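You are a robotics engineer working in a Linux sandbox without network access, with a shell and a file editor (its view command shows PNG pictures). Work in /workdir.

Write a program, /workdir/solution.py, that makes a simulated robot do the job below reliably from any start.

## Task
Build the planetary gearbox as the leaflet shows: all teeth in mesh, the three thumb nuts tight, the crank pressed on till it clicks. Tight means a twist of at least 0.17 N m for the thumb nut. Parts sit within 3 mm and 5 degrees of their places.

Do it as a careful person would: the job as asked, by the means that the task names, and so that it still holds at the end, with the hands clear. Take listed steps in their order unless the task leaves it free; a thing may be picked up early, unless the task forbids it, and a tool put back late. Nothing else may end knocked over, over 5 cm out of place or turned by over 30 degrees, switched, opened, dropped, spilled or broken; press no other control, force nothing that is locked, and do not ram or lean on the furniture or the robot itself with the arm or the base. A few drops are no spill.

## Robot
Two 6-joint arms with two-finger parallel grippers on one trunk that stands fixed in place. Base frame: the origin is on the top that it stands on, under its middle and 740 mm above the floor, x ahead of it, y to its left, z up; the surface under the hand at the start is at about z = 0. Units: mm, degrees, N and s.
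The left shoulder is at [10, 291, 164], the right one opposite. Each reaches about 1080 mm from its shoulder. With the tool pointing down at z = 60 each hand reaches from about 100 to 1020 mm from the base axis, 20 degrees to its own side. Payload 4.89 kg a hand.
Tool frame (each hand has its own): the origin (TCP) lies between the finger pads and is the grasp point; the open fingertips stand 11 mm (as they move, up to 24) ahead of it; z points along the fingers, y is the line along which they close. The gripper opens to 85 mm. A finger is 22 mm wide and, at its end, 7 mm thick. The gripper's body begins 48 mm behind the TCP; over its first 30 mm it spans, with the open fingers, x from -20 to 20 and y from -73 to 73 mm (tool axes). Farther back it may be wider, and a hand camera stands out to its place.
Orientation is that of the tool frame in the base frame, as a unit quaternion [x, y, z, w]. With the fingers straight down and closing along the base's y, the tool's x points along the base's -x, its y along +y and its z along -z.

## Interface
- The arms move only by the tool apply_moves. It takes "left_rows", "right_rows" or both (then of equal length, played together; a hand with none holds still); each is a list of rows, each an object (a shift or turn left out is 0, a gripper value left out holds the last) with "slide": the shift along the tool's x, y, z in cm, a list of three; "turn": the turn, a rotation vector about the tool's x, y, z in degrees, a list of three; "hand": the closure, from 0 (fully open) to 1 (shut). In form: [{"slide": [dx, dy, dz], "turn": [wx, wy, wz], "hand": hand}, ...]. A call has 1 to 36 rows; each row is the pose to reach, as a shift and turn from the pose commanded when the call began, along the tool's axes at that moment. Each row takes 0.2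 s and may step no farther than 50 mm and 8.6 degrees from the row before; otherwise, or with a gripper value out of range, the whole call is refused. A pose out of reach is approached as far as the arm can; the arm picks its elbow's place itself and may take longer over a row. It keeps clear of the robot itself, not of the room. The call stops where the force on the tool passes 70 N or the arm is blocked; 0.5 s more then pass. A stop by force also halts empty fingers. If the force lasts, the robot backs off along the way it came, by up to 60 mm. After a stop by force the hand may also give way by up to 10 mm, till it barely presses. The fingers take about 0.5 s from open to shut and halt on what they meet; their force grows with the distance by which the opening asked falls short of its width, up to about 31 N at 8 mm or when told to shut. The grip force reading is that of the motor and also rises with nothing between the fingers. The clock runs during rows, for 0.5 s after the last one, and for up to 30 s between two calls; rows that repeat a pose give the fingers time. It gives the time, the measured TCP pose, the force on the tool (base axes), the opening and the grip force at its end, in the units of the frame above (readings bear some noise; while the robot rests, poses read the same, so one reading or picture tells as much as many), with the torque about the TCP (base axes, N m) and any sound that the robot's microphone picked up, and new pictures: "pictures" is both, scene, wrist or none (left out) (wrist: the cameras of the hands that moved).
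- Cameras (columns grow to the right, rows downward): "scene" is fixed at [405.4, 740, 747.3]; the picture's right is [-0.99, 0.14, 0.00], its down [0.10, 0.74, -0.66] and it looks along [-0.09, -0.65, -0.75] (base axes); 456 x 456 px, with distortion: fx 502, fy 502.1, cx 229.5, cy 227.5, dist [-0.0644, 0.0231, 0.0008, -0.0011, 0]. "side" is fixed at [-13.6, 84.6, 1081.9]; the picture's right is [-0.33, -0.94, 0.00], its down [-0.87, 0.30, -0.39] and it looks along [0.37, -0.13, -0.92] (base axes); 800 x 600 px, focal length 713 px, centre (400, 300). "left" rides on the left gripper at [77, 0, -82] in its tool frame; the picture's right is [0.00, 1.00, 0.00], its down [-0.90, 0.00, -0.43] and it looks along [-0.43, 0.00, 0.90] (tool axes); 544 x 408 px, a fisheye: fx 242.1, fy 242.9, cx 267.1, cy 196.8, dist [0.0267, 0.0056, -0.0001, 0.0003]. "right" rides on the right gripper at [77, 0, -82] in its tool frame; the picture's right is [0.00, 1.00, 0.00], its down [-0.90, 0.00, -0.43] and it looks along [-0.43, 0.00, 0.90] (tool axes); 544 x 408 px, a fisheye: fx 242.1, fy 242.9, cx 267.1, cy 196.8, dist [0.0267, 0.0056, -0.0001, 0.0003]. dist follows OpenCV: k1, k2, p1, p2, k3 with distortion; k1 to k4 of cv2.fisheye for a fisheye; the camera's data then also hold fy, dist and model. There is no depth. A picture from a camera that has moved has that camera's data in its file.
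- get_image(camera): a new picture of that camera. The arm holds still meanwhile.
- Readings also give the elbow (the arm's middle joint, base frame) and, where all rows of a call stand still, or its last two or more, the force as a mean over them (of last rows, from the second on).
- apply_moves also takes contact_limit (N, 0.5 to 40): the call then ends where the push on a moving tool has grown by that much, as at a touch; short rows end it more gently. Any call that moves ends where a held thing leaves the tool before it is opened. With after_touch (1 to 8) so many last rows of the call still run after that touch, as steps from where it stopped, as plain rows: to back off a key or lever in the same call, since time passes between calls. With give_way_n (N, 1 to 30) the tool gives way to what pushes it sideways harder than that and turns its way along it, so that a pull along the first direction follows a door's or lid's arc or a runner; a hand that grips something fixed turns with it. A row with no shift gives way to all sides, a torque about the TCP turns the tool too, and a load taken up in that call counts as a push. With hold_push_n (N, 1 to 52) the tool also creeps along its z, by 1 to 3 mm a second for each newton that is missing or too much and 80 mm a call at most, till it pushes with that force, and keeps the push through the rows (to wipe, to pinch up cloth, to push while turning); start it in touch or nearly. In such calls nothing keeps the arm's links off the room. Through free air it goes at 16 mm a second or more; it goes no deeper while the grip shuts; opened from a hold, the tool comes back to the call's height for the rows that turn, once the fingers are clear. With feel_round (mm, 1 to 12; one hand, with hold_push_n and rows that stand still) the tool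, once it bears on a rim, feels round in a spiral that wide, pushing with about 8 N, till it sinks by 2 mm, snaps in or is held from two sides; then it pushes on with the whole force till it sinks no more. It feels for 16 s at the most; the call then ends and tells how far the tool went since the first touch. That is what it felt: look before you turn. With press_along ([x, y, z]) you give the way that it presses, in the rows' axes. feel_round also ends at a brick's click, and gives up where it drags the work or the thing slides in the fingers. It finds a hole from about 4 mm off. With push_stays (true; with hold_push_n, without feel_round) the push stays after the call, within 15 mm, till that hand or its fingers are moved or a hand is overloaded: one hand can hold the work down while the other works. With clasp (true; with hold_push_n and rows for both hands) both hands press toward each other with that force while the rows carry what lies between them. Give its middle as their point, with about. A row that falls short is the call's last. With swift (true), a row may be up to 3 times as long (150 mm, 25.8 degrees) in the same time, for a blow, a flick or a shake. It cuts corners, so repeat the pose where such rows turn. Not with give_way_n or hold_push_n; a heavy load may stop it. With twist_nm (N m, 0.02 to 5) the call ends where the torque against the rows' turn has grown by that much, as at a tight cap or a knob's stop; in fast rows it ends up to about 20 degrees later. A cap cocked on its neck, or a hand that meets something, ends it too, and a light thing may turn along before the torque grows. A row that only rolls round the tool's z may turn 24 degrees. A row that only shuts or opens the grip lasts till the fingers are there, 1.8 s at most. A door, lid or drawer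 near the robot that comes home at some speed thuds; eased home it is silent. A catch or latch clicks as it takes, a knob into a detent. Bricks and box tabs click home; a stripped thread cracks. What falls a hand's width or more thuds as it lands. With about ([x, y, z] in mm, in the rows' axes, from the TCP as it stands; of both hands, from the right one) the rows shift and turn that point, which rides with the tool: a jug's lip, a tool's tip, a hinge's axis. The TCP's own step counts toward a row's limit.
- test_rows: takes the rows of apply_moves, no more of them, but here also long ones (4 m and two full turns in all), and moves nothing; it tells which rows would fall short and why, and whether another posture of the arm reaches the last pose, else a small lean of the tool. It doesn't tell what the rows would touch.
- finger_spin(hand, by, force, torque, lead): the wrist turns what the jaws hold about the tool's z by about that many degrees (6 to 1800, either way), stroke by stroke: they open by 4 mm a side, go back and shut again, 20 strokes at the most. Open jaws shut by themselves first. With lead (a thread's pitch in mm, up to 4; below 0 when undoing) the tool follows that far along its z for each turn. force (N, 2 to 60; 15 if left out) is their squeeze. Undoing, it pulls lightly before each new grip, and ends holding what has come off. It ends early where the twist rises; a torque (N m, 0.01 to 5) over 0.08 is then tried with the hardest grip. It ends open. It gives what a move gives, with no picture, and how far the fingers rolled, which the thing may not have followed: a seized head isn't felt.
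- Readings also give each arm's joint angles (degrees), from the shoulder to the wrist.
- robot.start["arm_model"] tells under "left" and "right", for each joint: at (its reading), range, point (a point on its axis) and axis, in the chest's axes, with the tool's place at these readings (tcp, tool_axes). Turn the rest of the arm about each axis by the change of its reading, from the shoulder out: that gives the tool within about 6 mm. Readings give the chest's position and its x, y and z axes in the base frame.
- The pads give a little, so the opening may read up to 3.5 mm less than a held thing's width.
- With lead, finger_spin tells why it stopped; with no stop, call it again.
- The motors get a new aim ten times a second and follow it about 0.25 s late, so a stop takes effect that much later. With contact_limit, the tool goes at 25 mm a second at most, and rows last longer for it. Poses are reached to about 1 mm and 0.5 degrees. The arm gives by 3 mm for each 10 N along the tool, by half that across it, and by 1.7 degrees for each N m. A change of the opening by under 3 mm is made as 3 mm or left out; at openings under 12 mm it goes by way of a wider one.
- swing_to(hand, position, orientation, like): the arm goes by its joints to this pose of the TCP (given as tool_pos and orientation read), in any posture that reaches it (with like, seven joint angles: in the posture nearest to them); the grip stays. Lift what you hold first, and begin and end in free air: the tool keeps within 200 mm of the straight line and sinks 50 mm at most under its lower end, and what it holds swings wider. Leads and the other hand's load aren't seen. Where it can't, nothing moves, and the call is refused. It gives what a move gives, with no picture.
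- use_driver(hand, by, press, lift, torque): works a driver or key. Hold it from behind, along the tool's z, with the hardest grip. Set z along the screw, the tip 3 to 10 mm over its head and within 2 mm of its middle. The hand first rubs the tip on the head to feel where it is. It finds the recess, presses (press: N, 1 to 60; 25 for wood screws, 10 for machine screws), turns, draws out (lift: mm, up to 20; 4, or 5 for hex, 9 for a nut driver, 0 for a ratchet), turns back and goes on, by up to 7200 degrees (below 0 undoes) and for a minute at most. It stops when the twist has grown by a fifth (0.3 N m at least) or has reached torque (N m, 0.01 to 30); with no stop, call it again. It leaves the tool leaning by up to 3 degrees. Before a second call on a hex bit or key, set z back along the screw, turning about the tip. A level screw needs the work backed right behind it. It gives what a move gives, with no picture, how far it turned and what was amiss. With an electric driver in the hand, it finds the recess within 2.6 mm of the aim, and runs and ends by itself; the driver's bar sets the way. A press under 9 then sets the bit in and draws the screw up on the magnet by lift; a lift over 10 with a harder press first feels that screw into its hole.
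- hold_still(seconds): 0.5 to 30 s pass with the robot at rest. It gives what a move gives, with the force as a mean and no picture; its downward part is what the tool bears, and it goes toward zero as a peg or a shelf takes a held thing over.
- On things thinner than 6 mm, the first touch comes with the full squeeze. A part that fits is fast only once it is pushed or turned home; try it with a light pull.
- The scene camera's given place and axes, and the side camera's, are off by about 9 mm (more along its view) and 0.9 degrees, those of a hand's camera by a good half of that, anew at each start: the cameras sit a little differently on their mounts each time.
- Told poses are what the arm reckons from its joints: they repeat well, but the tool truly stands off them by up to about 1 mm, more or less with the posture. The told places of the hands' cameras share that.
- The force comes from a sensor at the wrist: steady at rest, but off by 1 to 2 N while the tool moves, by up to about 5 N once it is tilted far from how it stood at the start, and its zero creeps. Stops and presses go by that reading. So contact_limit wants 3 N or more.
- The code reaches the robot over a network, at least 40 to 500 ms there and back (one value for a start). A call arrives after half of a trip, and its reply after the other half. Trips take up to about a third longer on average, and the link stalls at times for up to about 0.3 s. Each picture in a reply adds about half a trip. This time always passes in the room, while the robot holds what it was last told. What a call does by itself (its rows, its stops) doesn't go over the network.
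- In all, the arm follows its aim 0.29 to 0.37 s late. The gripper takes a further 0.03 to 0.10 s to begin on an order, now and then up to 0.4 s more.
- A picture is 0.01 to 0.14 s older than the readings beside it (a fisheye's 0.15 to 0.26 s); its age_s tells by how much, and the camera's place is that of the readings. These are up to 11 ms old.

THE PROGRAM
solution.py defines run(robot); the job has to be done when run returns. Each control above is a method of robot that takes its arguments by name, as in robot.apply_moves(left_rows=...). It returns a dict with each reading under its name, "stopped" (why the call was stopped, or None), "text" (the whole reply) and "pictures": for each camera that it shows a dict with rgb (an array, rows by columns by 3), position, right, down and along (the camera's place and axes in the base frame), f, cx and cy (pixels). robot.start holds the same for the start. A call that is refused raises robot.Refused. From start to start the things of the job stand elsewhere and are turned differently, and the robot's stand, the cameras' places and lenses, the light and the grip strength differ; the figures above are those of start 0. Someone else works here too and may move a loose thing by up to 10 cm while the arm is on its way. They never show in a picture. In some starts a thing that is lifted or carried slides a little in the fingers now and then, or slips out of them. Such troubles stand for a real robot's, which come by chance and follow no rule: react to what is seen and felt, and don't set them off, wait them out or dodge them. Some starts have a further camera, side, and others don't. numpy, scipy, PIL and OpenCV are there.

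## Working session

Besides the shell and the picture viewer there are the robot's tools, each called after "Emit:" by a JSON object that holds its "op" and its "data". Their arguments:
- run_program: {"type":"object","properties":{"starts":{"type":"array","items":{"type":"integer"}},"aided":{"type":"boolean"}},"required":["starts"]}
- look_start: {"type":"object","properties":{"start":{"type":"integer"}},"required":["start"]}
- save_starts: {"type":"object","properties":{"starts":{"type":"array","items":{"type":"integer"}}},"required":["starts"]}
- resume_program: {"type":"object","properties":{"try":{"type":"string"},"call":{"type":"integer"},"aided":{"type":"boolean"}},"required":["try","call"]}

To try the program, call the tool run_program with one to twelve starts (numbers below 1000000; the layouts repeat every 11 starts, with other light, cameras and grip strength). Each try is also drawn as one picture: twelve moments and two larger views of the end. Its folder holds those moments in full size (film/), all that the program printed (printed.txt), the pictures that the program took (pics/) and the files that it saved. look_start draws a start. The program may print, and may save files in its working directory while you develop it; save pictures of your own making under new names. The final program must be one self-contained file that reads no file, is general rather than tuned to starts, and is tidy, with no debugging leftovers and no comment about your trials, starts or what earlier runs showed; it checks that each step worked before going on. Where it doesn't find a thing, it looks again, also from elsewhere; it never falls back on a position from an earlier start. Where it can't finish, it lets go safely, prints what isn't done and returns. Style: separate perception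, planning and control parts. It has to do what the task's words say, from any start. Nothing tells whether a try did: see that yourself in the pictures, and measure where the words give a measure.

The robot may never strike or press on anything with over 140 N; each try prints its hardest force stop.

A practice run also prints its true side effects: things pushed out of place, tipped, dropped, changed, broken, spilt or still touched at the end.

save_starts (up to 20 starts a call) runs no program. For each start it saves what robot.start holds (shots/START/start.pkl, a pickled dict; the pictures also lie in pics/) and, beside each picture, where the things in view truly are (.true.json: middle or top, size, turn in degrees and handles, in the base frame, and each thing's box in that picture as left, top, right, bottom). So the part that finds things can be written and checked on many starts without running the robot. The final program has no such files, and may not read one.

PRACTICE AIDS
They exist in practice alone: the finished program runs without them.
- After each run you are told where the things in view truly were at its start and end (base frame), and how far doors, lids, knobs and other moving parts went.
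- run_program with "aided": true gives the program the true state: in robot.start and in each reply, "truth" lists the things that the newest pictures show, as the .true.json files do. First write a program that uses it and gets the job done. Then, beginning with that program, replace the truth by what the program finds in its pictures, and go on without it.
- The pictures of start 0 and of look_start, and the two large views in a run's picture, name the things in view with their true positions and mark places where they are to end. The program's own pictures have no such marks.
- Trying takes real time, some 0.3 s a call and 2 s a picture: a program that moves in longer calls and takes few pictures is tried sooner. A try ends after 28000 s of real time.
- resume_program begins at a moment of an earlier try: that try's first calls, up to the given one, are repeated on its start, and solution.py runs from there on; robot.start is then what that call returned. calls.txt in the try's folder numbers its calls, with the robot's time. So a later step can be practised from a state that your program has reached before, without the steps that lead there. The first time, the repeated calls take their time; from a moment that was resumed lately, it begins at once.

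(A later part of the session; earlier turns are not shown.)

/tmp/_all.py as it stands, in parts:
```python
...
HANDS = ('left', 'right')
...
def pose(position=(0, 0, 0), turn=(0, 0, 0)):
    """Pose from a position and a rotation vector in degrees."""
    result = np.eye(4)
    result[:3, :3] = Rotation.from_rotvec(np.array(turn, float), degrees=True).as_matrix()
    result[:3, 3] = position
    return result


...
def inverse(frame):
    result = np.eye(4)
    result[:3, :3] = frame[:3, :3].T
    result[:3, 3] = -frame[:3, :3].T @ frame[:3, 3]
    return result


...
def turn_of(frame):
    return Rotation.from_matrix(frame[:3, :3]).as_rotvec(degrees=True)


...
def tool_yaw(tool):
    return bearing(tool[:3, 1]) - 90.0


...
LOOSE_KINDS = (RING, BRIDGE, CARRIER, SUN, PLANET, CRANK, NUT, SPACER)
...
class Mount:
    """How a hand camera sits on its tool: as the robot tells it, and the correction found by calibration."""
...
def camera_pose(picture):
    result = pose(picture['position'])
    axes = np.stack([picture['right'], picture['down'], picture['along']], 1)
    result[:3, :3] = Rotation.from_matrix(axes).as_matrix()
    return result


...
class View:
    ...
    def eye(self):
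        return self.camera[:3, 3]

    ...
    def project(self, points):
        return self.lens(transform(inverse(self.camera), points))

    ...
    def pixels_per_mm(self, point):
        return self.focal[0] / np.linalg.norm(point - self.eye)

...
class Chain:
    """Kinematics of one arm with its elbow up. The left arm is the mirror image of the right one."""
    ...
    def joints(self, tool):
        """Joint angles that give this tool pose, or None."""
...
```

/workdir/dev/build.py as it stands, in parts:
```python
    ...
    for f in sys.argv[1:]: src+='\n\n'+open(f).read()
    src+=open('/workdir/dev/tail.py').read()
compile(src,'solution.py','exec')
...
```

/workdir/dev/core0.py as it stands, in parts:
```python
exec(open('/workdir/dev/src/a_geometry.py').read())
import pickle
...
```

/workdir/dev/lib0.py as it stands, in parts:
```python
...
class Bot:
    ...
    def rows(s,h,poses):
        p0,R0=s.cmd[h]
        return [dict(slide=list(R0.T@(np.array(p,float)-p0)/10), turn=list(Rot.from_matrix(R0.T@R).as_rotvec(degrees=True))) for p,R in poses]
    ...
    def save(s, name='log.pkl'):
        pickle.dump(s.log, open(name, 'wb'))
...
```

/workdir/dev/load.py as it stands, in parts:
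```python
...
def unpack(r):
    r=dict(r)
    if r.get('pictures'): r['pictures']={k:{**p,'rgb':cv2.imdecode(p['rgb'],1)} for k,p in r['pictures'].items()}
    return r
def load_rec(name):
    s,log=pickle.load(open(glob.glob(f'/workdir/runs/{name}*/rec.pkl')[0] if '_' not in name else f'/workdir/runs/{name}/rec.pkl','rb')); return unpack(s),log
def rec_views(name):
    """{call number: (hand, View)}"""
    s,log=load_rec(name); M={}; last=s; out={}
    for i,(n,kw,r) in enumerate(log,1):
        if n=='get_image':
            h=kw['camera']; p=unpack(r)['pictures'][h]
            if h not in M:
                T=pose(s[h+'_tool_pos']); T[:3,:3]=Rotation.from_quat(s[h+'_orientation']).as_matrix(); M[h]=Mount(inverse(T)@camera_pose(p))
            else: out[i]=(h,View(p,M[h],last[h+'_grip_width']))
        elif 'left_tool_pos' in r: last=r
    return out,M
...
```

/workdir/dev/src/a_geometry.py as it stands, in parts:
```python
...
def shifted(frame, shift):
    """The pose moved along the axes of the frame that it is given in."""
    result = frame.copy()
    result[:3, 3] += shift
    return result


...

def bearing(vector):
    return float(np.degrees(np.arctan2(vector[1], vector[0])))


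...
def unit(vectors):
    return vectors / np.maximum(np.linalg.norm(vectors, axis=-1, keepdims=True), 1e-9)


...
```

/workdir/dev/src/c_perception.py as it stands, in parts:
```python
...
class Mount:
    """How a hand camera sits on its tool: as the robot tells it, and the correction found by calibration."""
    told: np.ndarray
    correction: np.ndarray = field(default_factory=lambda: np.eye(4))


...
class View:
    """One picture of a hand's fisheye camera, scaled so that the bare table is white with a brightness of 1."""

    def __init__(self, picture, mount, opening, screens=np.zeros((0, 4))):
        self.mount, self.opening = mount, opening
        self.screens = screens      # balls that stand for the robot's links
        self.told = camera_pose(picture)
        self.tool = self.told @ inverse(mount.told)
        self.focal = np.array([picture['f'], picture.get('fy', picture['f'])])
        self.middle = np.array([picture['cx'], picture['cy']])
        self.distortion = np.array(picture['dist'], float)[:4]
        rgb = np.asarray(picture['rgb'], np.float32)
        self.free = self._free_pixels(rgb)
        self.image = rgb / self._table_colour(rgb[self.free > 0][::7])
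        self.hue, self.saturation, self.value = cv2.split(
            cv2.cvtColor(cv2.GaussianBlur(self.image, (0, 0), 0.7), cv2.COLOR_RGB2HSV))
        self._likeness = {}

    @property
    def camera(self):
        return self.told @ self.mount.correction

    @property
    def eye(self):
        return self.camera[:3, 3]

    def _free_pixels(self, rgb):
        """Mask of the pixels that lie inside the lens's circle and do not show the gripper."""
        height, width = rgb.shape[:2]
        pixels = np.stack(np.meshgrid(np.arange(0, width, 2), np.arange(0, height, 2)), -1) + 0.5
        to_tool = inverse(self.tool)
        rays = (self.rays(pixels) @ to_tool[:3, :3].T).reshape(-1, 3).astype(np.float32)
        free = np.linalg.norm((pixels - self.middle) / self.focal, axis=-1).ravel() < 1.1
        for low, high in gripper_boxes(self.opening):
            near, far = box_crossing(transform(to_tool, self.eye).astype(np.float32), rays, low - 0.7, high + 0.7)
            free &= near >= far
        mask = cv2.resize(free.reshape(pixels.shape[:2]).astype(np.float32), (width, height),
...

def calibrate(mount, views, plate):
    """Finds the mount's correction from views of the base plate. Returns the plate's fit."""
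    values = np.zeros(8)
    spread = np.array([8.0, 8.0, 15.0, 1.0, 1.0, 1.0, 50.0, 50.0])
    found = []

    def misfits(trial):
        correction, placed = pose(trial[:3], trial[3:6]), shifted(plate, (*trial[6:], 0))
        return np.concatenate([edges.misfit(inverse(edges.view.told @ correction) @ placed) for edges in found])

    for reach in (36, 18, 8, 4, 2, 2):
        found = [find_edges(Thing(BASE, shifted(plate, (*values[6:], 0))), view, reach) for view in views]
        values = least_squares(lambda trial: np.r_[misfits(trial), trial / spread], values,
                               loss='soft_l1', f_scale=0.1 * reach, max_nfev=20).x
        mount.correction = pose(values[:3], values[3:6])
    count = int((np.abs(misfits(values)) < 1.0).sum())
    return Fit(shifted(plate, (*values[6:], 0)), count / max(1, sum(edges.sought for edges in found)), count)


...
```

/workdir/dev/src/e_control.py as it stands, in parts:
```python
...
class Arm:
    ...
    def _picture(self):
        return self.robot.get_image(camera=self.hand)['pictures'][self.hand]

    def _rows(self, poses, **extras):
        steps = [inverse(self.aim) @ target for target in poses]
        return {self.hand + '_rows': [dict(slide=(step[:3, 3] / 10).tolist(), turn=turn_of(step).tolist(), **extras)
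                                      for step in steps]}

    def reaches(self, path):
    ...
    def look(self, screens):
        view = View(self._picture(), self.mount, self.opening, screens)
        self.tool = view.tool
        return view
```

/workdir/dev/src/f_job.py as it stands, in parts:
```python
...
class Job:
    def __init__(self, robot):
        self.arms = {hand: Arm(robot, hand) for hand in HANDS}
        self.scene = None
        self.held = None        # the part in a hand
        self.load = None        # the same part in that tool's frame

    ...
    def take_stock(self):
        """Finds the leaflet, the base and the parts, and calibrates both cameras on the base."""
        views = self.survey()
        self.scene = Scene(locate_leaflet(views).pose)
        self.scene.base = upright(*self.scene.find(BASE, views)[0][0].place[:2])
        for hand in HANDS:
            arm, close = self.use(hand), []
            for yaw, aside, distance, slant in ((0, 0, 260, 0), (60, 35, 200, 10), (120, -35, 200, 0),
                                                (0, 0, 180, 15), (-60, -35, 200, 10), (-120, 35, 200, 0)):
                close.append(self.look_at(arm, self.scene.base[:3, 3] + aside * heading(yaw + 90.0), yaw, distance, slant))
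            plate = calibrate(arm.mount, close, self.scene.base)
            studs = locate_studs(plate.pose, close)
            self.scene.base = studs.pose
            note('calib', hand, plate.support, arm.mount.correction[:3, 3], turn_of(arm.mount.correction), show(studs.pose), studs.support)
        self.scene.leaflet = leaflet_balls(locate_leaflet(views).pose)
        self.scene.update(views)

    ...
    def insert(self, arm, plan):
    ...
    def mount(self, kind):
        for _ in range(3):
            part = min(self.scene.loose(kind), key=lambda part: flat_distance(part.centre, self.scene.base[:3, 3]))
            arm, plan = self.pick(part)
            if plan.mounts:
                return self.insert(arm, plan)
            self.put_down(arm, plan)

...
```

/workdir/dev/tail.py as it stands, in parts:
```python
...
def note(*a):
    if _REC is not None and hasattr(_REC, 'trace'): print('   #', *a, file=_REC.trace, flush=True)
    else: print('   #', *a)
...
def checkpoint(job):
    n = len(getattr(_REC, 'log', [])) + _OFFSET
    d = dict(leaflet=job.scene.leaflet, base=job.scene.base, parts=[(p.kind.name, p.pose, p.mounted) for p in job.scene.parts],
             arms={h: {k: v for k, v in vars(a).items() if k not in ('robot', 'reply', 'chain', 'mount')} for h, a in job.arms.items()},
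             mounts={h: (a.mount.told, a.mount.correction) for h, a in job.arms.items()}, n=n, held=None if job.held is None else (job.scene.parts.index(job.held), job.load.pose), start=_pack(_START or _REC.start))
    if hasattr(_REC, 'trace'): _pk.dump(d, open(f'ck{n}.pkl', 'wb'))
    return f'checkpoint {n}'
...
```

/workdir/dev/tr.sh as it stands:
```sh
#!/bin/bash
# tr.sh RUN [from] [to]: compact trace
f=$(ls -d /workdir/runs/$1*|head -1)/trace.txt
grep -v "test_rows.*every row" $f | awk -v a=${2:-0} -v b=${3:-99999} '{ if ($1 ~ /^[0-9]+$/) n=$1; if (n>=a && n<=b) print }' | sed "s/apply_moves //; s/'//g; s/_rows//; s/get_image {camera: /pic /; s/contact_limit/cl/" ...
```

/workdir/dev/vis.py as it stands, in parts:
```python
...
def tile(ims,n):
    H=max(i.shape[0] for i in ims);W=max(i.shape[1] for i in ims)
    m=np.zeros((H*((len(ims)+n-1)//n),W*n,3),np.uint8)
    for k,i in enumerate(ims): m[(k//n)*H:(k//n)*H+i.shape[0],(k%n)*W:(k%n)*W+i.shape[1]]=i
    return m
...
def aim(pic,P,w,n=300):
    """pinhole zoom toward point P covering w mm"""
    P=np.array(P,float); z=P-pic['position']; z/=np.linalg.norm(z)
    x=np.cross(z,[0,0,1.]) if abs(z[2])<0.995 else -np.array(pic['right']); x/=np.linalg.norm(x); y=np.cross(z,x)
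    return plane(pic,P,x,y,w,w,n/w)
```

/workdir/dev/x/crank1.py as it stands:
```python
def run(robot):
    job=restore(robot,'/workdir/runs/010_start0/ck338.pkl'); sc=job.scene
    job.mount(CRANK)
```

```bash
cd /workdir; W=230 dev/tr.sh 016
```

```text
   # plan crank right False part [ 218.96 -223.35   11.78] yaw -152.82 tilt 90.00 pick yaw -243 tilt 21 goal [ 215.84 -235.56   11.78] yaw 162.18 tilt 90.00 tilt 21
2 {right: 14} t=604.8 p=[168.5, -167.7, 91.7] F=[0.3, 0.2, 0.4] M=[-0.04, 0.05, 0.0] w=37.6 g=0.0  
3 pic right}  
   # top fit [ 219.05 -222.24   12.41] yaw -153.03 tilt 90.00 0.8 166
   # plan crank right False part [ 219.05 -222.24   12.41] yaw -153.03 tilt 90.00 pick yaw -243 tilt 51 goal [ 263.27 -249.13    0.  ] yaw -33.03 tilt 0.00 tilt 40
5 {right: 10} t=609.9 p=[170.8, -203.6, 71.7] F=[-0.2, 1.1, 3.2] M=[0.2, 0.17, 0.01] w=25.6 g=0.1  
6 pic right}  
   # both fit [ 219.07 -222.08   11.8 ] yaw -153.01 tilt 90.00 0.82 282
7 {right: 12, cl: 6.0} t=613.4 p=[171.5, -203.5, 26.7] F=[0.3, 1.1, 3.9] M=[0.26, 0.22, -0.01] w=25.6 g=0.0  
8 {right: 1} t=614.5 p=[171.5, -203.4, 26.2] F=[0.5, 1.2, 4.2] M=[0.23, 0.22, -0.03] w=14.8 g=30.4  
9 pic right}  
   # gripped 14.8 14.0 part off [ 2.04 -0.6  -0.17] [-0.16  0.39  0.1 ]
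   # in hand [ 0.24 -0.69 -0.02] [ 0.19  0.04 -0.16] 1.0 147
   # in hand [ 0.51 -0.55 -0.44] [ 0.03  1.23 -0.01] 1.0 147
10 {right: 6} t=616.8 p=[171.2, -203.8, 71.4] F=[0.0, 0.6, 3.0] M=[0.24, 0.18, 0.02] w=14.8 g=30.7  
11 pic right}  
   # in hand [ 0.2  -0.62 -0.04] [ 0.15  0.03 -0.13] 0.96 141
   # in hand [ 0.43 -0.53 -0.37] [-0.24  1.12 -0.1 ] 0.97 142
12 test {right_rows: 31}  right hand would fall short: row 26, 27, 28, 29, 30, 31 (row 26: joint 6 at its end (1 is at the shoulder); short by 3.0 mm and 77.0 degrees; another posture of the arm reaches the last pose)
13 test {right_rows: 31}  right hand would fall short: row 26, 27, 28, 29, 30, 31 (row 26: joint 6 at its end (1 is at the shoulder); short by 3.0 mm and 77.0 degrees; another posture of the arm reaches the last pose)
14 test {right_rows: 33}  right hand would fall short: row 27, 28, 29, 30, 31, 32, 33 (row 27: joint 6 at its end (1 is at the shoulder); short by 3.0 mm and 77.0 degrees; another posture of the arm reaches the last pose)
15 test {right_rows: 35}  right hand would fall short: row 28, 29, 30, 31, 32, 33, 34, 35 (row 28: joint 6 at its end (1 is at the shoulder); short by 3.0 mm and 77.0 degrees; another posture of the arm reaches the last pose)
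16 test {right_rows: 19}  right hand would fall short: row 15, 16, 17, 18, 19 (row 15: joint 6 at its end (1 is at the shoulder); short by 4.0 mm and 78.0 degrees; another posture of the arm reaches the last pose)
17 test {right_rows: 21}  right hand would fall short: row 16, 17, 18, 19, 20, 21 (row 16: joint 6 at its end (1 is at the shoulder); short by 4.0 mm and 78.0 degrees; another posture of the arm reaches the last pose)
18 test {right_rows: 23}  right hand would fall short: row 17, 18, 19, 20, 21, 22, 23 (row 17: joint 6 at its end (1 is at the shoulder); short by 4.0 mm and 78.0 degrees; another posture of the arm reaches the last pose)
19 test {right_rows: 19}  right hand would fall short: row 16, 17, 18, 19 (row 16: joint 6 at its end (1 is at the shoulder); short by 3.0 mm and 89.0 degrees; another posture of the arm reaches the last pose)
   # Traceback (most recent call last):
  File "solution.py", line 1551, in run
    _main(_REC)
    ~~~~~^^^^^^
  File "solution.py", line 1510, in run
    job.mount(CRANK)
    ~~~~~~~~~^^^^^^^
  File "solution.py", line 1495, in mount
    self.put_down(arm, plan)
    ~~~~~~~~~~~~~^^^^^^^^^^^
  File "solution.py", line 1422, in put_down
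    self.go(arm, shifted(goal, HOVER * UP))
    ~~~~~~~^^^^^^^^^^^^^^^^^^^^^^^^^^^^^^^^
  File "solution.py", line 1309, in go
    raise Setback(fthe {arm.hand} arm has no clear path)
<run_path>.Setback: the right arm has no clear path
```

```bash
cd /workdir; python - <<'EOF'
import sys; sys.path.insert(0,'/workdir/dev')
from load import *
s,log=load_rec('016')
s0=pickle.load(open('/workdir/shots/0/start.pkl','rb'))
ch=Chain(s0['arm_model']['right'],np.array(s0['chest position']))
def T(r): 
    t=pose(r['right_tool_pos']); t[:3,:3]=Rotation.from_quat(r['right_orientation']).as_matrix(); return t
ck=pickle.load(open('/workdir/runs/010_start0/ck338.pkl','rb')); aim=ck['arms']['right']['aim']
print((T(s)-aim)[:3,3],turn_of(T(s)@inverse(aim)))
for i,(n,kw,r) in enumerate(log,1):
    if n=='apply_moves':
        row=kw['right_rows'][-1]; aim=aim@pose(np.array(row['slide'])*10,row['turn'])
        print(i,'err',(T(r)-aim)[:3,3],turn_of(T(r)@inverse(aim)),r['right_joint angles'],ch.joints(T(r)))
for row in log[11][1]['right_rows'][18:]: print(np.round(row['turn'],1),np.linalg.norm(row['turn']).round(1))
EOF
```

```text
[-0.4  0.  -0.2] [ 0.11  0.04 -0.  ]
2 err [ 0.35  0.14 -0.38] [0.47 0.11 0.05] [37.0, -27.1, 0.0, 149.3, 122.3, 89.5, -80.1] [ 37.04 -27.14 149.33 122.39  89.55 -80.19]
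5 err [-0.11  0.22 -0.93] [0.23 0.08 0.2 ] [63.1, 5.2, 0.0, 134.1, 99.7, 123.9, -45.6] [ 63.14   5.24 134.07  99.62 123.98 -45.64]
7 err [ 0.58  0.19 -0.32] [0.23 0.08 0.18] [63.0, 12.2, 0.0, 136.4, 108.9, 124.0, -45.7] [ 63.05  12.22 136.33 108.91 124.04 -45.73]
8 err [ 0.58  0.29 -0.82] [0.23 0.08 0.18] [63.0, 12.3, 0.0, 136.4, 109.0, 124.0, -45.7] [ 63.06  12.32 136.33 109.   124.03 -45.72]
10 err [ 0.28 -0.11 -0.62] [0.23 0.08 0.18] [63.1, 5.2, 0.0, 134.1, 99.8, 124.0, -45.7] [ 63.08   5.26 134.12  99.73 124.03 -45.71]
[-20.3  10.5 131.9] 133.9
[-21.3  12.5 138.7] 140.9
[-22.2  14.7 145.5] 147.9
[-23.   17.  152.2] 154.9
[-23.7  19.6 158.9] 161.9
[-24.4  22.4 165.6] 168.9
[-24.9  25.5 172.2] 175.8
[  24.6  -28.  -173.2] 177.2
[  23.   -29.2 -166.2] 170.3
[  21.3  -30.3 -159.1] 163.3
[  19.7  -31.4 -152. ] 156.5
[  18.   -32.4 -144.9] 149.6
[  16.2  -33.3 -137.9] 142.7
```

```bash
cd /workdir; python - <<'EOF'
import sys; sys.path.insert(0,'/workdir/dev')
from load import *
s,log=load_rec('016')
def T(r): 
    t=pose(r['right_tool_pos']); t[:3,:3]=Rotation.from_quat(r['right_orientation']).as_matrix(); return t
ck=pickle.load(open('/workdir/runs/010_start0/ck338.pkl','rb')); M=Mount(*ck['mounts']['right'])
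print(M.told[:3,3])
for i,(n,kw,r) in enumerate(log,1):
    if n=='apply_moves': last=r
    if n=='get_image':
        t=camera_pose(r['pictures']['right'])@inverse(M.told); print(i,(t-T(last))[:3,3],turn_of(t@inverse(T(last))), r['pictures']['right'].get('age_s'))
s,log=load_rec('010')
for i,(n,kw,r) in enumerate(log,1):
    if n=='apply_moves': last=r
    if n=='get_image' and kw['camera']=='right' and i>2:
        t=camera_pose(r['pictures']['right'])@inverse(M.told); print(i,(t-T(last))[:3,3],turn_of(t@inverse(T(last))),end=' | ')
EOF
```

```text
[ 77.9  -0.3 -81.4]
3 [-1.74  0.74  0.4 ] [ 0.07  0.1  -0.06] 0.253
6 [-1.9   0.67 -0.46] [ 0.15  0.1  -0.04] 0.254
9 [-1.88  0.18 -0.47] [ 0.15  0.08 -0.05] 0.24
11 [-1.99  0.44 -0.36] [ 0.14  0.09 -0.02] 0.231
19 [-0.24 -0.22  0.45] [-0.02 -0.04  0.  ] | 21 [-0.05 -0.16  0.34] [-0.02 -0.03 -0.02] | 23 [ 0.12 -0.03  0.32] [-0.04 -0.02  0.02] | 25 [ 0.12 -0.52  0.52] [-0.01 -0.01  0.  ] | 27 [-0.29 -0.32  0.41] [-0.01 -0.01 -0.  ] | 51 [ 0.03 -0.25  0.63] [-0.03 -0.02 -0.  ] | 54 [-0.99  0.73  0.14] [ 0.09 -0.05  0.02] | 57 [-2.1   0.3   0.42] [0.08 0.06 0.05] | 60 [-0.24 -0.31  0.46] [-0.03 -0.04  0.03] | 63 [-0.73 -1.26  0.41] [-0.07  0.06 -0.01] | 66 [-1.64 -1.49  0.45] [-0.01  0.13  0.01] | 154 [-0.23 -0.36  0.38] [ 0.03 -0.05 -0.01] | 157 [-0.3  -0.08  0.39] [0.03 0.02 0.02] | 160 [-0.29  0.05  0.29] [ 0.04  0.01 -0.03] | 162 [-0.   -0.    0.39] [0.02 0.02 0.07] | 165 [ 0.02 -0.58  0.37] [-0.05  0.06  0.08] | 168 [-0.18 -0.09  0.64] [-0.06 -0.16 -0.06] | 221 [-0.07 -0.14  0.44] [-0.03  0.04  0.07] | 224 [-0.24 -0.01  0.22] [ 0.02 -0.04 -0.01] | 227 [-0.21  0.31  0.24] [ 0.02  0.06 -0.12] | 229 [-0.01  0.14  0.24] [0.04 0.05 0.  ] | 238 [-0.02  0.08  0.11] [ 0.01 -0.08  0.08] | 241 [-0.01 -0.04  0.22] [0.01 0.03 0.06] |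 244 [-0.23  0.07  0.39] [ 0.03 -0.06  0.06] | 246 [-0.32  0.17  0.5 ] [ 0.03 -0.07  0.06] | 249 [-0.15 -0.03  0.14] [ 0.01 -0.02  0.05] | 252 [-0.03 -0.42  0.46] [ 0.02 -0.03  0.01] | 259 [-0.1  -0.19  0.3 ] [-0.03  0.   -0.03] | 262 [-0.06 -0.17  0.28] [-0.02 -0.06  0.04] | 265 [-0.17 -0.    0.1 ] [-0.01  0.03 -0.01] | 267 [-0.2  -0.26  0.27] [ 0.02  0.05 -0.  ] | 276 [ 0.06 -0.27  0.32] [-0.12 -0.01  0.01] | 279 [ 0.23 -0.03  0.51] [-0.09  0.01 -0.02] | 282 [-0.11  0.06  0.47] [-0.11  0.04 -0.01] | 284 [ 0.09 -0.14  0.57] [-0.11  0.04 -0.02] | 287 [-0.34 -0.25  0.26] [-0.05 -0.09  0.  ] | 290 [-0.06  0.11  0.53] [-0.05  0.03  0.05] | 297 [-0.19 -0.11  0.34] [-0.1  -0.09  0.06] | 300 [-0.19 -0.07  0.24] [-0.01 -0.06  0.02] | 303 [-0.22  0.06  0.22] [ 0.   -0.04  0.03] | 305 [-0.   -0.06  0.63] [ 0.   -0.05  0.01] | 308 [-0.19  0.08  0.34] [ 0.02 -0.07 -0.07] | 311 [-0.05  0.05  0.35] [-0.01 -0.05 -0.  ] | 318 [-0.28  0.65  0.42] [-0.05 -0.07  0.04] | 321 [-0.32  0.39  0.56] [-0.07  0.02 -0.  ] | 324 [-0.24  0.2   0.44] [-0.08  0.03  0.01] | 326 [-0.33  0.09  0.55] [-0.06  0.03 -0.02] | 329 [-0.22  0.11  0.28] [-0.04 -0.06 -0.01] | 332 [-0.02  0.56  0.57] [ 0.09 -0.05 -0.01] | 
```

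```bash
cd /workdir; cat > /tmp/t7.py <<'EOF'
import sys; sys.path.insert(0,'/workdir/dev')
from load import *
def T(r,h): 
    t=pose(r[h+'_tool_pos']); t[:3,:3]=Rotation.from_quat(r[h+'_orientation']).as_matrix(); return t
for names in (['010_start0','016_start0'],['008_start6'],['007_start1'],['007_start2'],['007_start3'],['007_start4']):
  for h in HANDS:
    D=[]
    for name in names:
        s,log=load_rec(name); last=s
        for i,(n,kw,r) in enumerate(log,1):
            if n=='apply_moves': last=r
            if n=='get_image' and kw['camera']==h: D.append((T(last,h),camera_pose(r['pictures'][h])))
    A=np.vstack([np.c_[t[:3,:3],np.eye(3)] for t,c in D]); b=np.concatenate([c[:3,3]-t[:3,3] for t,c in D])
    x=np.linalg.lstsq(np.vstack([A,np.eye(6)[3:]*0.1]),np.r_[b,0,0,0],rcond=None)[0]; res=(b-A@x).reshape(-1,3)
    rot=np.array([turn_of(inverse(t)@c@inverse(inverse(D[0][0])@D[0][1])) for t,c in D])
    print(names[0],h,len(D),'M',x[:3],'d',x[3:],'res sd',res.std(0),'first',res[0],'rot sd',rot.std(0))
    if names[0]=='010_start0' and h=='right':
        for (t,c),r in list(zip(D,res))[::3]: print('    ',t[:3,3].round(),round(tool_yaw(t)),r)
EOF
python /tmp/t7.py; python -c "
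import pickle,numpy as np
s,log=pickle.load(open('/workdir/runs/016_start0/rec.pkl','rb'))
print({k:(v if k!='pictures' else {c:{a:b for a,b in p.items() if a!='rgb'} for c,p in v.items()}) for k,v in log[2][2].items()})"
```

```text
010_start0 left 52 M [ 76.9   -0.01 -81.56] d [0.38 0.03 0.48] res sd [0.17 0.19 0.18] first [-0.09  0.28 -0.24] rot sd [0.05 0.05 0.05]
010_start0 right 54 M [ 76.89  -0.06 -81.47] d [-1.13 -0.34  0.28] res sd [0.16 0.18 0.15] first [ 0.12  0.1  -0.35] rot sd [0.04 0.06 0.04]
     [ 536. -416.  261.] 0 [ 0.12  0.1  -0.35]
     [280. -90. 330.] 0 [ 0.22  0.1  -0.05]
     [347. -40. 178.] 0 [ 0.12 -0.1   0.25]
     [301. -40.  92.] 0 [-0.18 -0.22  0.05]
     [519. -56.  90.] -1 [-0.18 -0.26 -0.04]
     [457. -53.  82.] 0 [ 0.14 -0.01  0.06]
     [ 292. -276.   90.] 7 [ 0.15 -0.22  0.13]
     [ 232. -285.   73.] 3 [0.22 0.13 0.12]
     [ 322. -200.   26.] 3 [-0.18  0.01 -0.05]
     [280.  29. 109.] 0 [ 0.04 -0.36  0.06]
     [ 277. -309.   28.] -4 [-0.02  0.19 -0.13]
     [ 321. -240.   71.] 3 [0.38 0.17 0.18]
     [268. -66. 112.] 0 [-0.34 -0.08 -0.2 ]
     [ 437. -454.   71.] 12 [-0.08 -0.18 -0.2 ]
     [384. -70. 113.] 15 [-0.1  -0.01 -0.11]
     [ 389. -320.   75.] 20 [-0.03  0.27  0.26]
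     [321.  -4. 128.] 36 [ 0.13 -0.27 -0.12]
     [ 171. -204.   72.] -243 [ 0.06  0.24 -0.03]
008_start6 left 22 M [ 74.48   0.01 -76.35] d [-0.02 -0.33  0.46] res sd [0.18 0.16 0.22] first [ 0.1  -0.23  0.09] rot sd [0.04 0.06 0.03]
008_start6 right 12 M [ 76.86  -0.04 -81.38] d [0.07 1.07 0.24] res sd [0.19 0.15 0.13] first [ 0.09 -0.24 -0.02] rot sd [0.05 0.05 0.02]
007_start1 left 6 M [ 76.83  -0.12 -81.85] d [-0.07 -0.1   0.07] res sd [0.14 0.27 0.23] first [-0.1   0.32  0.28] rot sd [0.04 0.02 0.04]
007_start1 right 6 M [ 76.97   0.88 -81.6 ] d [-0.  0.  0.] res sd [0.17 0.18 0.12] first [-0.03  0.22  0.1 ] rot sd [0.01 0.02 0.01]
007_start2 left 6 M [ 77.02  -0.22 -82.05] d [ 0. -0.  0.] res sd [0.13 0.16 0.16] first [ 0.12 -0.08  0.05] rot sd [0.02 0.01 0.01]
007_start2 right 6 M [ 76.65   0.96 -81.65] d [-0.  0. -0.] res sd [0.15 0.15 0.18] first [-0.25  0.2   0.15] rot sd [0.01 0.01 0.01]
007_start3 left 6 M [ 76.48  -0.05 -82.02] d [-0. -0. -0.] res sd [0.24 0.24 0.09] first [-0.22 -0.35 -0.12] rot sd [0.02 0.   0.01]
007_start3 right 6 M [ 78.11  -0.16 -81.68] d [-0.01 -0.   -0.  ] res sd [0.21 0.15 0.18] first [-0.28  0.23  0.22] rot sd [0.01 0.01 0.04]
007_start4 left 6 M [ 76.43   0.14 -82.06] d [-0.    0.    0.02] res sd [0.11 0.13 0.09] first [-0.07 -0.24  0.12] rot sd [0.04 0.01 0.01]
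007_start4 right 6 M [ 77.85  -0.48 -81.78] d [-0.    0.04 -0.01] res sd [0.2  0.11 0.11] first [ 0.38  0.14 -0.02] rot sd [0.05 0.02 0.02]
{'stopped': None, 'text': 'taken', 'taken': '', 'pictures': {'right': {'position': array([ 202.9, -236.9,  172.7]), 'right': array([-8.896e-01, -4.566e-01, -5.000e-04]), 'down': array([-0.4107,  0.7995,  0.4383]), 'along': array([-0.1997,  0.3901, -0.8988]), 'f': 242.1, 'cx': 267.1, 'cy': 196.8, 'fy': 242.9, 'dist': array([ 0.0267,  0.0056, -0.0001,  0.0003]), 'model': 'fisheye', 'age_s': 0.253}}}
```

```bash
cd /workdir; python - <<'EOF'
def sub(path, a, b, count=1):
    s=open(path).read()
    assert a in s, (path, a)
    open(path,'w').write(s.replace(a,b,count))
c='dev/src/c_perception.py'
sub(c,'''    """How a hand camera sits on its tool: as the robot tells it, and the correction found by calibration."""
    told: np.ndarray
    correction: np.ndarray = field(default_factory=lambda: np.eye(4))
''','''    """How a hand camera sits on its tool."""
    told: np.ndarray                                                    # in the tool's frame, as the robot tells it
    offset: np.ndarray = field(default_factory=lambda: np.zeros(3))     # of told camera places from told tool places
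    correction: np.ndarray = field(default_factory=lambda: np.eye(4))   # from the told camera to the true one
''')
sub(c,'''    def __init__(self, picture, mount, opening, screens=np.zeros((0, 4))):
        self.mount, self.opening = mount, opening
        self.screens = screens      # balls that stand for the robot's links
        self.told = camera_pose(picture)
        self.tool = self.told @ inverse(mount.told)
''','''    def __init__(self, picture, mount, reading, opening, screens):
        self.mount, self.opening = mount, opening
        self.reading = reading      # the tool pose last read
        self.screens = screens      # balls that stand for the robot's links
        self.stated = camera_pose(picture)
''')
sub(c,'''    @property
    def camera(self):
''','''    @property
    def told(self):
        return shifted(self.stated, -self.mount.offset)

    @property
    def tool(self):
        return self.told @ inverse(self.mount.told)

    @property
    def camera(self):
''')
sub(c,'''def calibrate(mount, views, plate):''','''def align(mount, views):
    """Splits the step from the tool's told place to the camera's into a part that turns with the tool and one that
    does not; the views have to be turned in different ways."""
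    turns = np.vstack([np.c_[view.reading[:3, :3], np.eye(3)] for view in views] + [0.2 * np.eye(6)[3:]])
    steps = np.concatenate([(view.stated - view.reading)[:3, 3] for view in views] + [np.zeros(3)])
    mount.told[:3, 3], mount.offset = np.linalg.lstsq(turns, steps, rcond=None)[0].reshape(2, 3)


def calibrate(mount, views, plate):''')
e='dev/src/e_control.py'
sub(e,'''        steps = [inverse(self.aim) @ target for target in poses]
        return {self.hand + '_rows': [dict(slide=(step[:3, 3] / 10).tolist(), turn=turn_of(step).tolist(), **extras)
                                      for step in steps]}
''','''        rows, turn = [], np.zeros(3)
        for target in poses:
            step = inverse(self.aim) @ target
            turn = continued(turn_of(step), turn)
            rows.append(dict(slide=(step[:3, 3] / 10).tolist(), turn=turn.tolist(), **extras))
        return {self.hand + '_rows': rows}
''')
sub(e,"View(self._picture(), self.mount, self.opening, screens)","View(self._picture(), self.mount, self.tool, self.opening, screens)")
sub(e,'''        view = View(self._picture(), self.mount, self.tool, self.opening, screens)
        self.tool = view.tool
        return view
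''','''        return View(self._picture(), self.mount, self.tool, self.opening, screens)
''')
sub('dev/src/a_geometry.py','''def bearing(''','''def continued(turn, before):
    """The same turn as a rotation vector that follows on from the one before, also past half a turn."""
    return min(turn, turn - 360.0 * unit(turn), key=lambda option: np.linalg.norm(option - before))


def bearing(''')
sub('dev/src/f_job.py',"            plate = calibrate(arm.mount","            align(arm.mount, close)\n            plate = calibrate(arm.mount")
sub('dev/src/f_job.py',"note('calib', hand, plate.support,","note('calib', hand, arm.mount.told[:3, 3], arm.mount.offset, plate.support,")
sub('dev/tail.py',"(a.mount.told, a.mount.correction)","(a.mount.told, a.mount.offset, a.mount.correction)")
sub('dev/load.py',"out[i]=(h,View(p,M[h],last[h+'_grip_width']))","out[i]=(h,View(p,M[h],tool_of(last,h),last[h+'_grip_width'],np.zeros((0,4))))")
sub('dev/load.py',"def rec_views(name):","""def tool_of(r,h):
    t=pose(r[h+'_tool_pos']); t[:3,:3]=Rotation.from_quat(r[h+'_orientation']).as_matrix(); return t
def ck_views(name,ck):
    d=pickle.load(open(ck,'rb')); M={h:Mount(*d['mounts'][h]) for h in HANDS}; s,log=load_rec(name); last=s; out={}
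    for i,(n,kw,r) in enumerate(log,1):
        if n=='get_image':
            h=kw['camera']; out[i]=(lambda r=r,h=h,last=last: View(unpack(r)['pictures'][h],M[h],tool_of(last,h),last[h+'_grip_width'],np.zeros((0,4))))
        elif 'left_tool_pos' in r: last=r
    return out,d
def rec_views(name):""")
# patch old checkpoint for the crank experiment
import pickle,numpy as np
for n in (338,):
    d=pickle.load(open(f'runs/010_start0/ck{n}.pkl','rb'))
    for h,off,M in (('left',(.38,.03,0),(76.9,0,-82.04)),('right',(-1.13,-.34,0),(76.9,-.05,-81.75))):
        t,cor=d['mounts'][h]; t=t.copy(); t[:3,3]=M; d['mounts'][h]=(t,np.array(off),cor)
    pickle.dump(d,open(f'/workdir/dev/ck{n}.pkl','wb'))
EOF
sed -i 's#/workdir/runs/010_start0/ck338#/workdir/dev/ck338#' dev/x/crank1.py; python dev/build.py dev/x/crank1.py
```

```text
1599 lines
```

Emit:
{"op": "resume_program", "data": {"try": "010_start0", "call": 338}}

```text
start 0: the program ran to its end; ended at 660 s after 36 calls; force stops 0; side effects: gb crank is still touched; picture: runs/017_start0/film.png
truly, at the start (base frame, mm): gearbox base middle [270.0, -40.0, 29.0], turned -129.0 degrees; ring gear middle [228.0, 211.0, 10.0], turned -87.0 degrees; planet carrier middle [278.0, 391.0, 14.0], turned 121.0 degrees; planet gear middle [364.0, 120.0, 12.0], turned 125.0 degrees; planet gear middle [458.0, -52.0, 12.0], turned 120.0 degrees; planet gear middle [425.0, 222.0, 12.0], turned -76.0 degrees; sun gear middle [483.0, 331.0, 26.0], turned 122.0 degrees; spacer middle [277.0, -308.0, 8.0], turned -152.0 degrees; spacer middle [439.0, -453.0, 8.0], turned -97.0 degrees; spacer middle [230.0, -285.0, 8.0], turned -114.0 degrees; bearing bridge middle [374.0, -323.0, 7.0], turned 96.0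 degrees; thumb nut middle [457.0, 53.0, 7.0], turned 112.0 degrees; thumb nut middle [235.0, -406.0, 7.0], turned 118.0 degrees; thumb nut middle [453.0, -155.0, 7.0], turned -26.0 degrees; crank middle [197.0, -214.0, 10.0], turned -153.0 degrees; gearbox leaflet middle [624.0, -52.0, 133.0], turned -86.0 degrees
truly, at the end (base frame, mm): gearbox base middle [270.0, -40.0, 29.0], turned -129.0 degrees; ring gear middle [276.0, -44.0, 20.0], turned -129.0 degrees; planet carrier middle [264.0, -34.0, 24.0], turned -131.0 degrees; planet gear middle [244.0, -17.0, 30.0], turned 112.0 degrees; planet gear middle [264.0, -76.0, 30.0], turned 113.0 degrees; planet gear middle [305.0, -28.0, 30.0], turned -66.0 degrees; sun gear middle [271.0, -40.0, 44.0], turned 120.0 degrees; spacer middle [325.0, -83.0, 38.0], turned -94.0 degrees; spacer middle [281.0, 28.0, 38.0], turned -116.0 degrees; bearing bridge middle [254.0, -46.0, 52.0], turned 110.0 degrees; thumb nut middle [457.0, 53.0, 7.0], turned 112.0 degrees; thumb nut middle [235.0, -406.0, 7.0], turned 118.0 degrees; thumb nut middle [453.0, -155.0, 7.0], turned -26.0 degrees; crank middle [287.0, -31.0, 86.0], turned 30.0 degrees; gearbox leaflet middle [624.0, -52.0, 133.0], turned -86.0 degrees
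Traceback (most recent call last):
  File "solution.py", line 1575, in run
    _main(_REC)
    ~~~~~^^^^^^
  File "solution.py", line 1534, in run
    job.mount(CRANK)
    ~~~~~~~~~^^^^^^^
  File "solution.py", line 1518, in mount
    return self.insert(arm, plan)
           ~~~~~~~~~~~^^^^^^^^^^^
  File "solution.py", line 1500, in insert
    raise Setback('stop here')
<run_path>.Setback: stop here

calls 36 real 32 cpu 12
```

```bash
cd /workdir; W=200 dev/tr.sh 017 | grep -v "pic right"
```

```text
   # plan crank right False part [ 218.96 -223.35   11.78] yaw -152.82 tilt 90.00 pick yaw -243 tilt 21 goal [ 215.84 -235.56   11.78] yaw 162.18 tilt 90.00 tilt 21
2 {right: 14} t=604.8 p=[168.7, -168.1, 91.7] F=[0.5, 0.2, 0.4] M=[-0.04, 0.08, -0.01] w=37.6 g=0.0  
   # top fit [ 220.27 -221.86   12.26] yaw -152.62 tilt 90.00 0.86 178
   # plan crank right False part [ 220.27 -221.86   12.26] yaw -152.62 tilt 90.00 pick yaw -243 tilt 51 goal [ 263.19 -249.25    0.  ] yaw -32.62 tilt 0.00 tilt 40
5 {right: 10} t=610.7 p=[172.7, -203.4, 71.5] F=[0.0, 1.3, 3.6] M=[0.2, 0.2, 0.0] w=25.6 g=0.1  
   # both fit [ 220.21 -221.8    11.72] yaw -152.75 tilt 90.00 0.88 297
7 {right: 12, cl: 6.0} t=614.2 p=[171.6, -203.8, 26.9] F=[0.2, 1.4, 3.2] M=[0.17, 0.22, -0.02] w=25.6 g=0.1  
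8 {right: 1} t=615.3 p=[171.4, -203.8, 26.8] F=[0.4, 1.3, 3.4] M=[0.19, 0.24, -0.06] w=14.8 g=30.8  
   # gripped 14.8 14.0 part off [ 0.27 -0.67 -0.05] [-0.06  0.31 -0.17]
   # in hand [-0.01 -0.66 -0.27] [ 0.52  0.11 -0.44] 0.99 147
   # in hand [ 0.2  -0.58 -0.6 ] [ 0.3   0.9  -0.41] 0.99 147
10 {right: 6} t=617.7 p=[171.1, -204.1, 71.6] F=[0.1, 1.3, 3.4] M=[0.21, 0.21, -0.03] w=14.8 g=30.7  
   # in hand [-0.01 -0.63 -0.28] [ 0.38  0.08 -0.32] 0.97 141
   # in hand [ 0.34 -0.46 -0.81] [ 0.26  1.28 -0.08] 0.97 139
13 {right: 33} t=626.5 p=[300.8, -250.7, 82.8] F=[0.9, 0.2, 0.7] M=[-0.01, 0.13, -0.06] w=14.8 g=30.6  
14 {right: 11, cl: 6.0} t=629.4 p=[301.0, -251.4, 41.9] F=[1.3, 0.1, 1.0] M=[0.05, 0.16, -0.09] w=14.8 g=30.3  
15 {right: 9, cl: 3.0} t=631.8 p=[300.7, -251.5, 38.8] F=[1.1, 0.3, 1.5] M=[0.02, 0.12, -0.04] w=14.8 g=30.5 STOP row 9 (right hand): TOUCH 
16 {right: 1} t=633.0 p=[300.6, -251.5, 38.7] F=[0.7, 0.5, 1.1] M=[-0.01, 0.1, -0.02] w=26.4 g=0.0  
17 {right: 8} t=635.3 p=[300.4, -251.4, 110.0] F=[1.3, 0.5, 0.3] M=[-0.07, 0.17, -0.08] w=26.4 g=0.0  
   # plan crank right True part [ 263.19 -249.25    0.  ] yaw -32.62 tilt 0.00 pick yaw -33 tilt 0 goal [269.89 -40.46  59.  ] yaw 29.71 tilt 0.00 tilt 0
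19 {right: 15} t=639.6 p=[332.5, -293.8, 91.6] F=[-0.4, 0.3, 0.0] M=[-0.07, -0.06, 0.0] w=26.4 g=0.2  
   # top fit [ 262.75 -248.99   -1.09] yaw -32.78 tilt 0.00 0.82 212
   # plan crank right True part [ 262.75 -248.99   -1.09] yaw -32.78 tilt 0.00 pick yaw -33 tilt 0 goal [269.89 -40.46  59.  ] yaw 29.71 tilt 0.00 tilt 0
22 {right: 5} t=643.2 p=[262.4, -248.9, 69.7] F=[0.3, -0.4, 0.4] M=[0.06, 0.04, 0.0] w=36.4 g=0.0  
   # both fit [ 262.77 -249.16   -0.34] yaw -32.64 tilt 0.00 0.83 409
24 {right: 11, cl: 6.0} t=646.5 p=[262.6, -248.9, 25.8] F=[0.0, -0.2, 0.3] M=[0.03, -0.02, -0.01] w=36.4 g=0.0  
25 {right: 1} t=647.6 p=[262.6, -248.9, 25.8] F=[0.1, 0.0, 0.3] M=[0.01, 0.0, -0.01] w=24.0 g=30.4  
   # gripped 24.0 24.0 part off [-0.15 -0.11 -0.03] [ 0.27 -0.01  0.05]
   # in hand [-1.1   0.17  0.01] [ 0.   -0.    0.05] 0.85 72
   # in hand [-0.6   0.03 -0.69] [1.04 0.44 0.27] 0.87 72
27 {right: 6} t=649.9 p=[261.9, -248.9, 71.1] F=[-0.1, -0.1, -0.5] M=[0.01, -0.02, -0.02] w=24.0 g=30.9  
   # in hand [-0.94  0.21 -0.04] [ 0.    0.   -0.24] 1.0 85
   # in hand [-0.82  0.12 -0.35] [ 0.74 -0.68  0.12] 1.0 85
30 {right: 11} t=653.6 p=[323.3, -9.3, 142.6] F=[0.0, 0.0, -0.4] M=[0.0, -0.02, 0.0] w=24.0 g=31.2  
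   #     ring gear [270.59 -40.38  10.46] yaw -9.49 tilt 0.02 0.8 829 moved [1.3  0.44 0.46]
   #     planet carrier [271.04 -40.24  10.  ] yaw 108.85 tilt 0.00 0.0 0 moved [0. 0. 0.]
   #     sun gear [271.19 -40.02  18.  ] yaw 30.07 tilt 0.01 0.0 0 moved [0. 0. 0.]
33 {right: 4} t=656.0 p=[271.6, -41.0, 107.6] F=[0.6, 0.0, 0.2] M=[0.0, 0.11, 0.0] w=24.0 g=31.0  
   # in hand [-0.94  0.26 -0.04] [-0.    0.   -0.12] 0.98 84
   # in hand [-0.62  0.18 -0.68] [ 0.7  -0.68  0.31] 0.98 81
   #     ring gear [270.79 -40.17  10.79] yaw -9.53 tilt 0.00 0.74 1344 moved [0.2  0.21 0.79]
   #     planet carrier [271.25 -40.03  10.  ] yaw 108.81 tilt 0.00 0.0 0 moved [0. 0. 0.]
   #     sun gear [270.88 -38.64  18.16] yaw 31.70 tilt 0.01 0.7 21 moved [-0.52  1.16  0.16]
35 {right: 3, cl: 5.0} t=658.4 p=[272.0, -40.2, 98.5] F=[-0.4, -0.1, 0.2] M=[-0.01, -0.07, 0.0] w=24.0 g=30.4  
   # hover error [ 0.73 -0.32 13.46] [0.15 0.19 0.19]
36 {right: 17, cl: 5.0} t=660.4 p=[271.6, -40.0, 94.2] F=[0.0, 0.3, 0.7] M=[-0.06, 0.04, -0.01] w=24.0 g=31.0 STOP row 7 (right hand): TOUCH 
   # short by 9.163539207465831 at 68.16353920746583 [ 0.33 -0.12  9.16] [0.  0.3 0.7]
   # checkpoint 374
   # Traceback (most recent call last):
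  File "solution.py", line 1575, in run
    _main(_REC)
    ~~~~~^^^^^^
  File "solution.py", line 1534, in run
    job.mount(CRANK)
    ~~~~~~~~~^^^^^^^
  File "solution.py", line 1518, in mount
    return self.insert(arm, plan)
           ~~~~~~~~~~~^^^^^^^^^^^
  File "solution.py", line 1500, in insert
    raise Setback(stop here)
<run_path>.Setback: stop here
```

```bash
cd /workdir; cat > /tmp/v1.py <<'EOF'
import sys; sys.path.insert(0,'/workdir/dev')
from load import *
V,d=ck_views('017','/workdir/runs/017_start0/ck374.pkl')
V2,d2=ck_views('010','/workdir/dev/ck338.pkl')
K={k.name:k for k in LOOSE_KINDS}
P={n:p for n,p,m in d['parts']}
def zoom(v,p,w,n=400):
    c=v.project(np.array(p,float)); h=w*v.pixels_per_mm(np.array(p,float))/2
    M=np.array([[2*h/n,0,c[0]-h],[0,2*h/n,c[1]-h]])
    return cv2.warpAffine(np.clip(v.image*150,0,255).astype(np.uint8),M,(n,n),flags=cv2.INTER_CUBIC|cv2.WARP_INVERSE_MAP)
ims=[zoom(V[31](),(271,-40,60),90),zoom(V[34](),(271,-40,60),90),zoom(V[20](),(280,-255,10),90)]
print([k for k in V2 if 190<k<216 or k>330])
ims+=[zoom(V2[198](),(483,331,30),70),zoom(V2[201](),(483,331,30),70),zoom(V2[352](),(271,-40,60),90)]
vis.save('a',vis.tile(ims,3))
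EOF
python /tmp/v1.py
```

```text
[191, 198, 201, 204, 206, 209, 212, 332, 343, 346, 349, 351, 354, 357]Traceback (most recent call last):
  File "/tmp/v1.py", line 13, in <module>
    ims+=[zoom(V2[198](),(483,331,30),70),zoom(V2[201](),(483,331,30),70),zoom(V2[352](),(271,-40,60),90)]
                                                                               ~~^^^^^
KeyError: 352
```

View /workdir/dev/v/a.png

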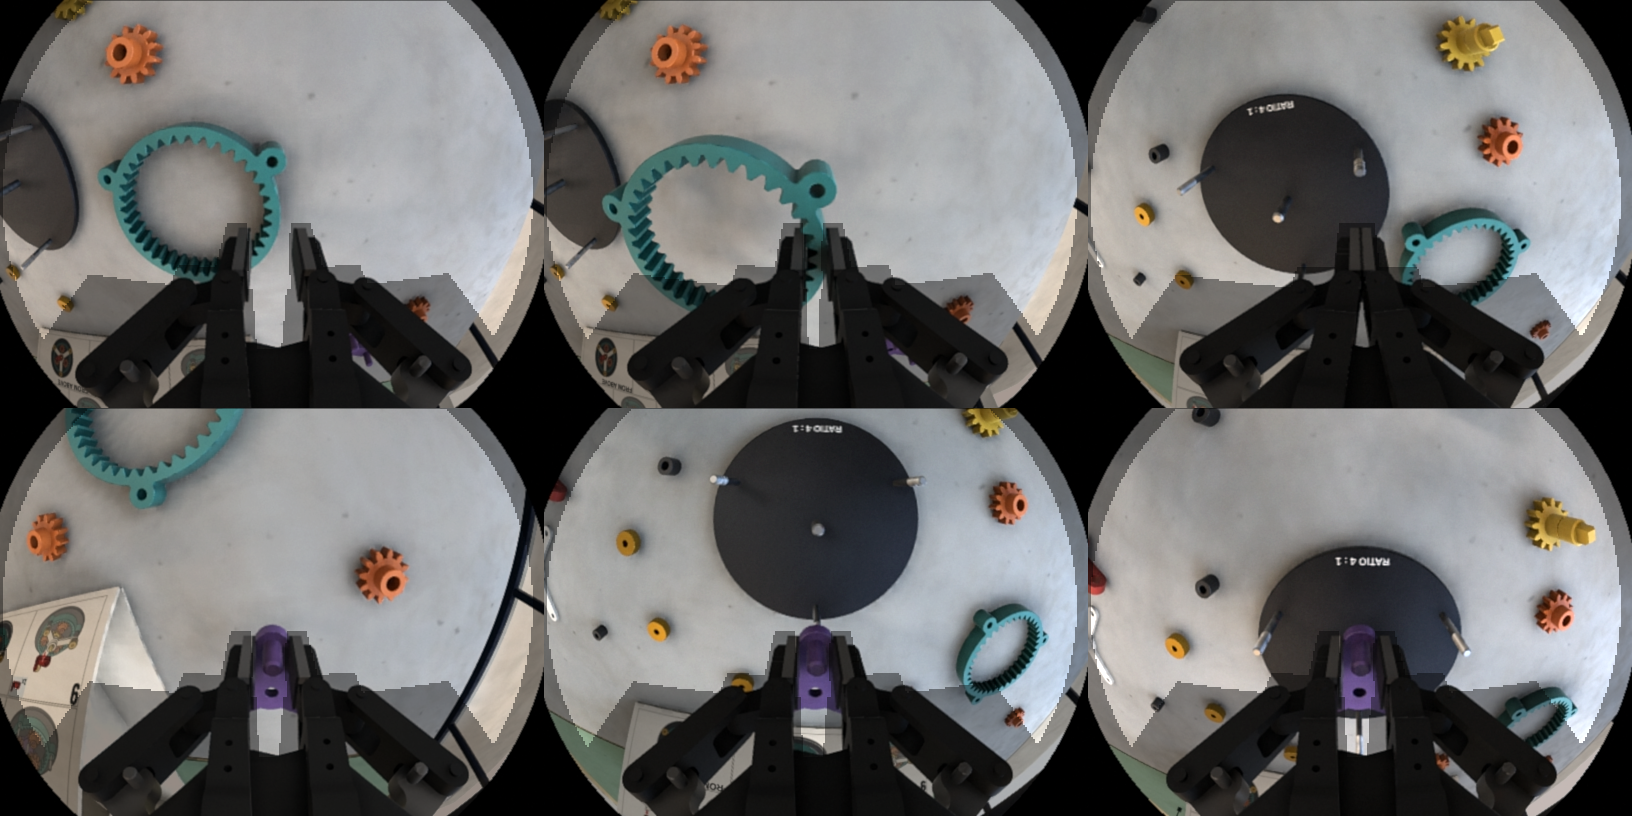

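```bash
cd /workdir; sed -i 's/V2\[352\]/V2[354]/' /tmp/v1.py; cat >> dev/load.py <<'EOF'
K={k.name:k for k in LOOSE_KINDS}
def zoom(v,p,w,n=400,gain=150):
    c=v.project(np.array(p,float)); h=w*v.pixels_per_mm(np.array(p,float))/2
    M=np.array([[2*h/n,0,c[0]-h],[0,2*h/n,c[1]-h]])
    return cv2.warpAffine(np.clip(v.image*gain,0,255).astype(np.uint8),M,(n,n),flags=cv2.INTER_CUBIC|cv2.WARP_INVERSE_MAP)
EOF
python /tmp/v1.py
```

```text
[191, 198, 201, 204, 206, 209, 212, 332, 343, 346, 349, 351, 354, 357]
```

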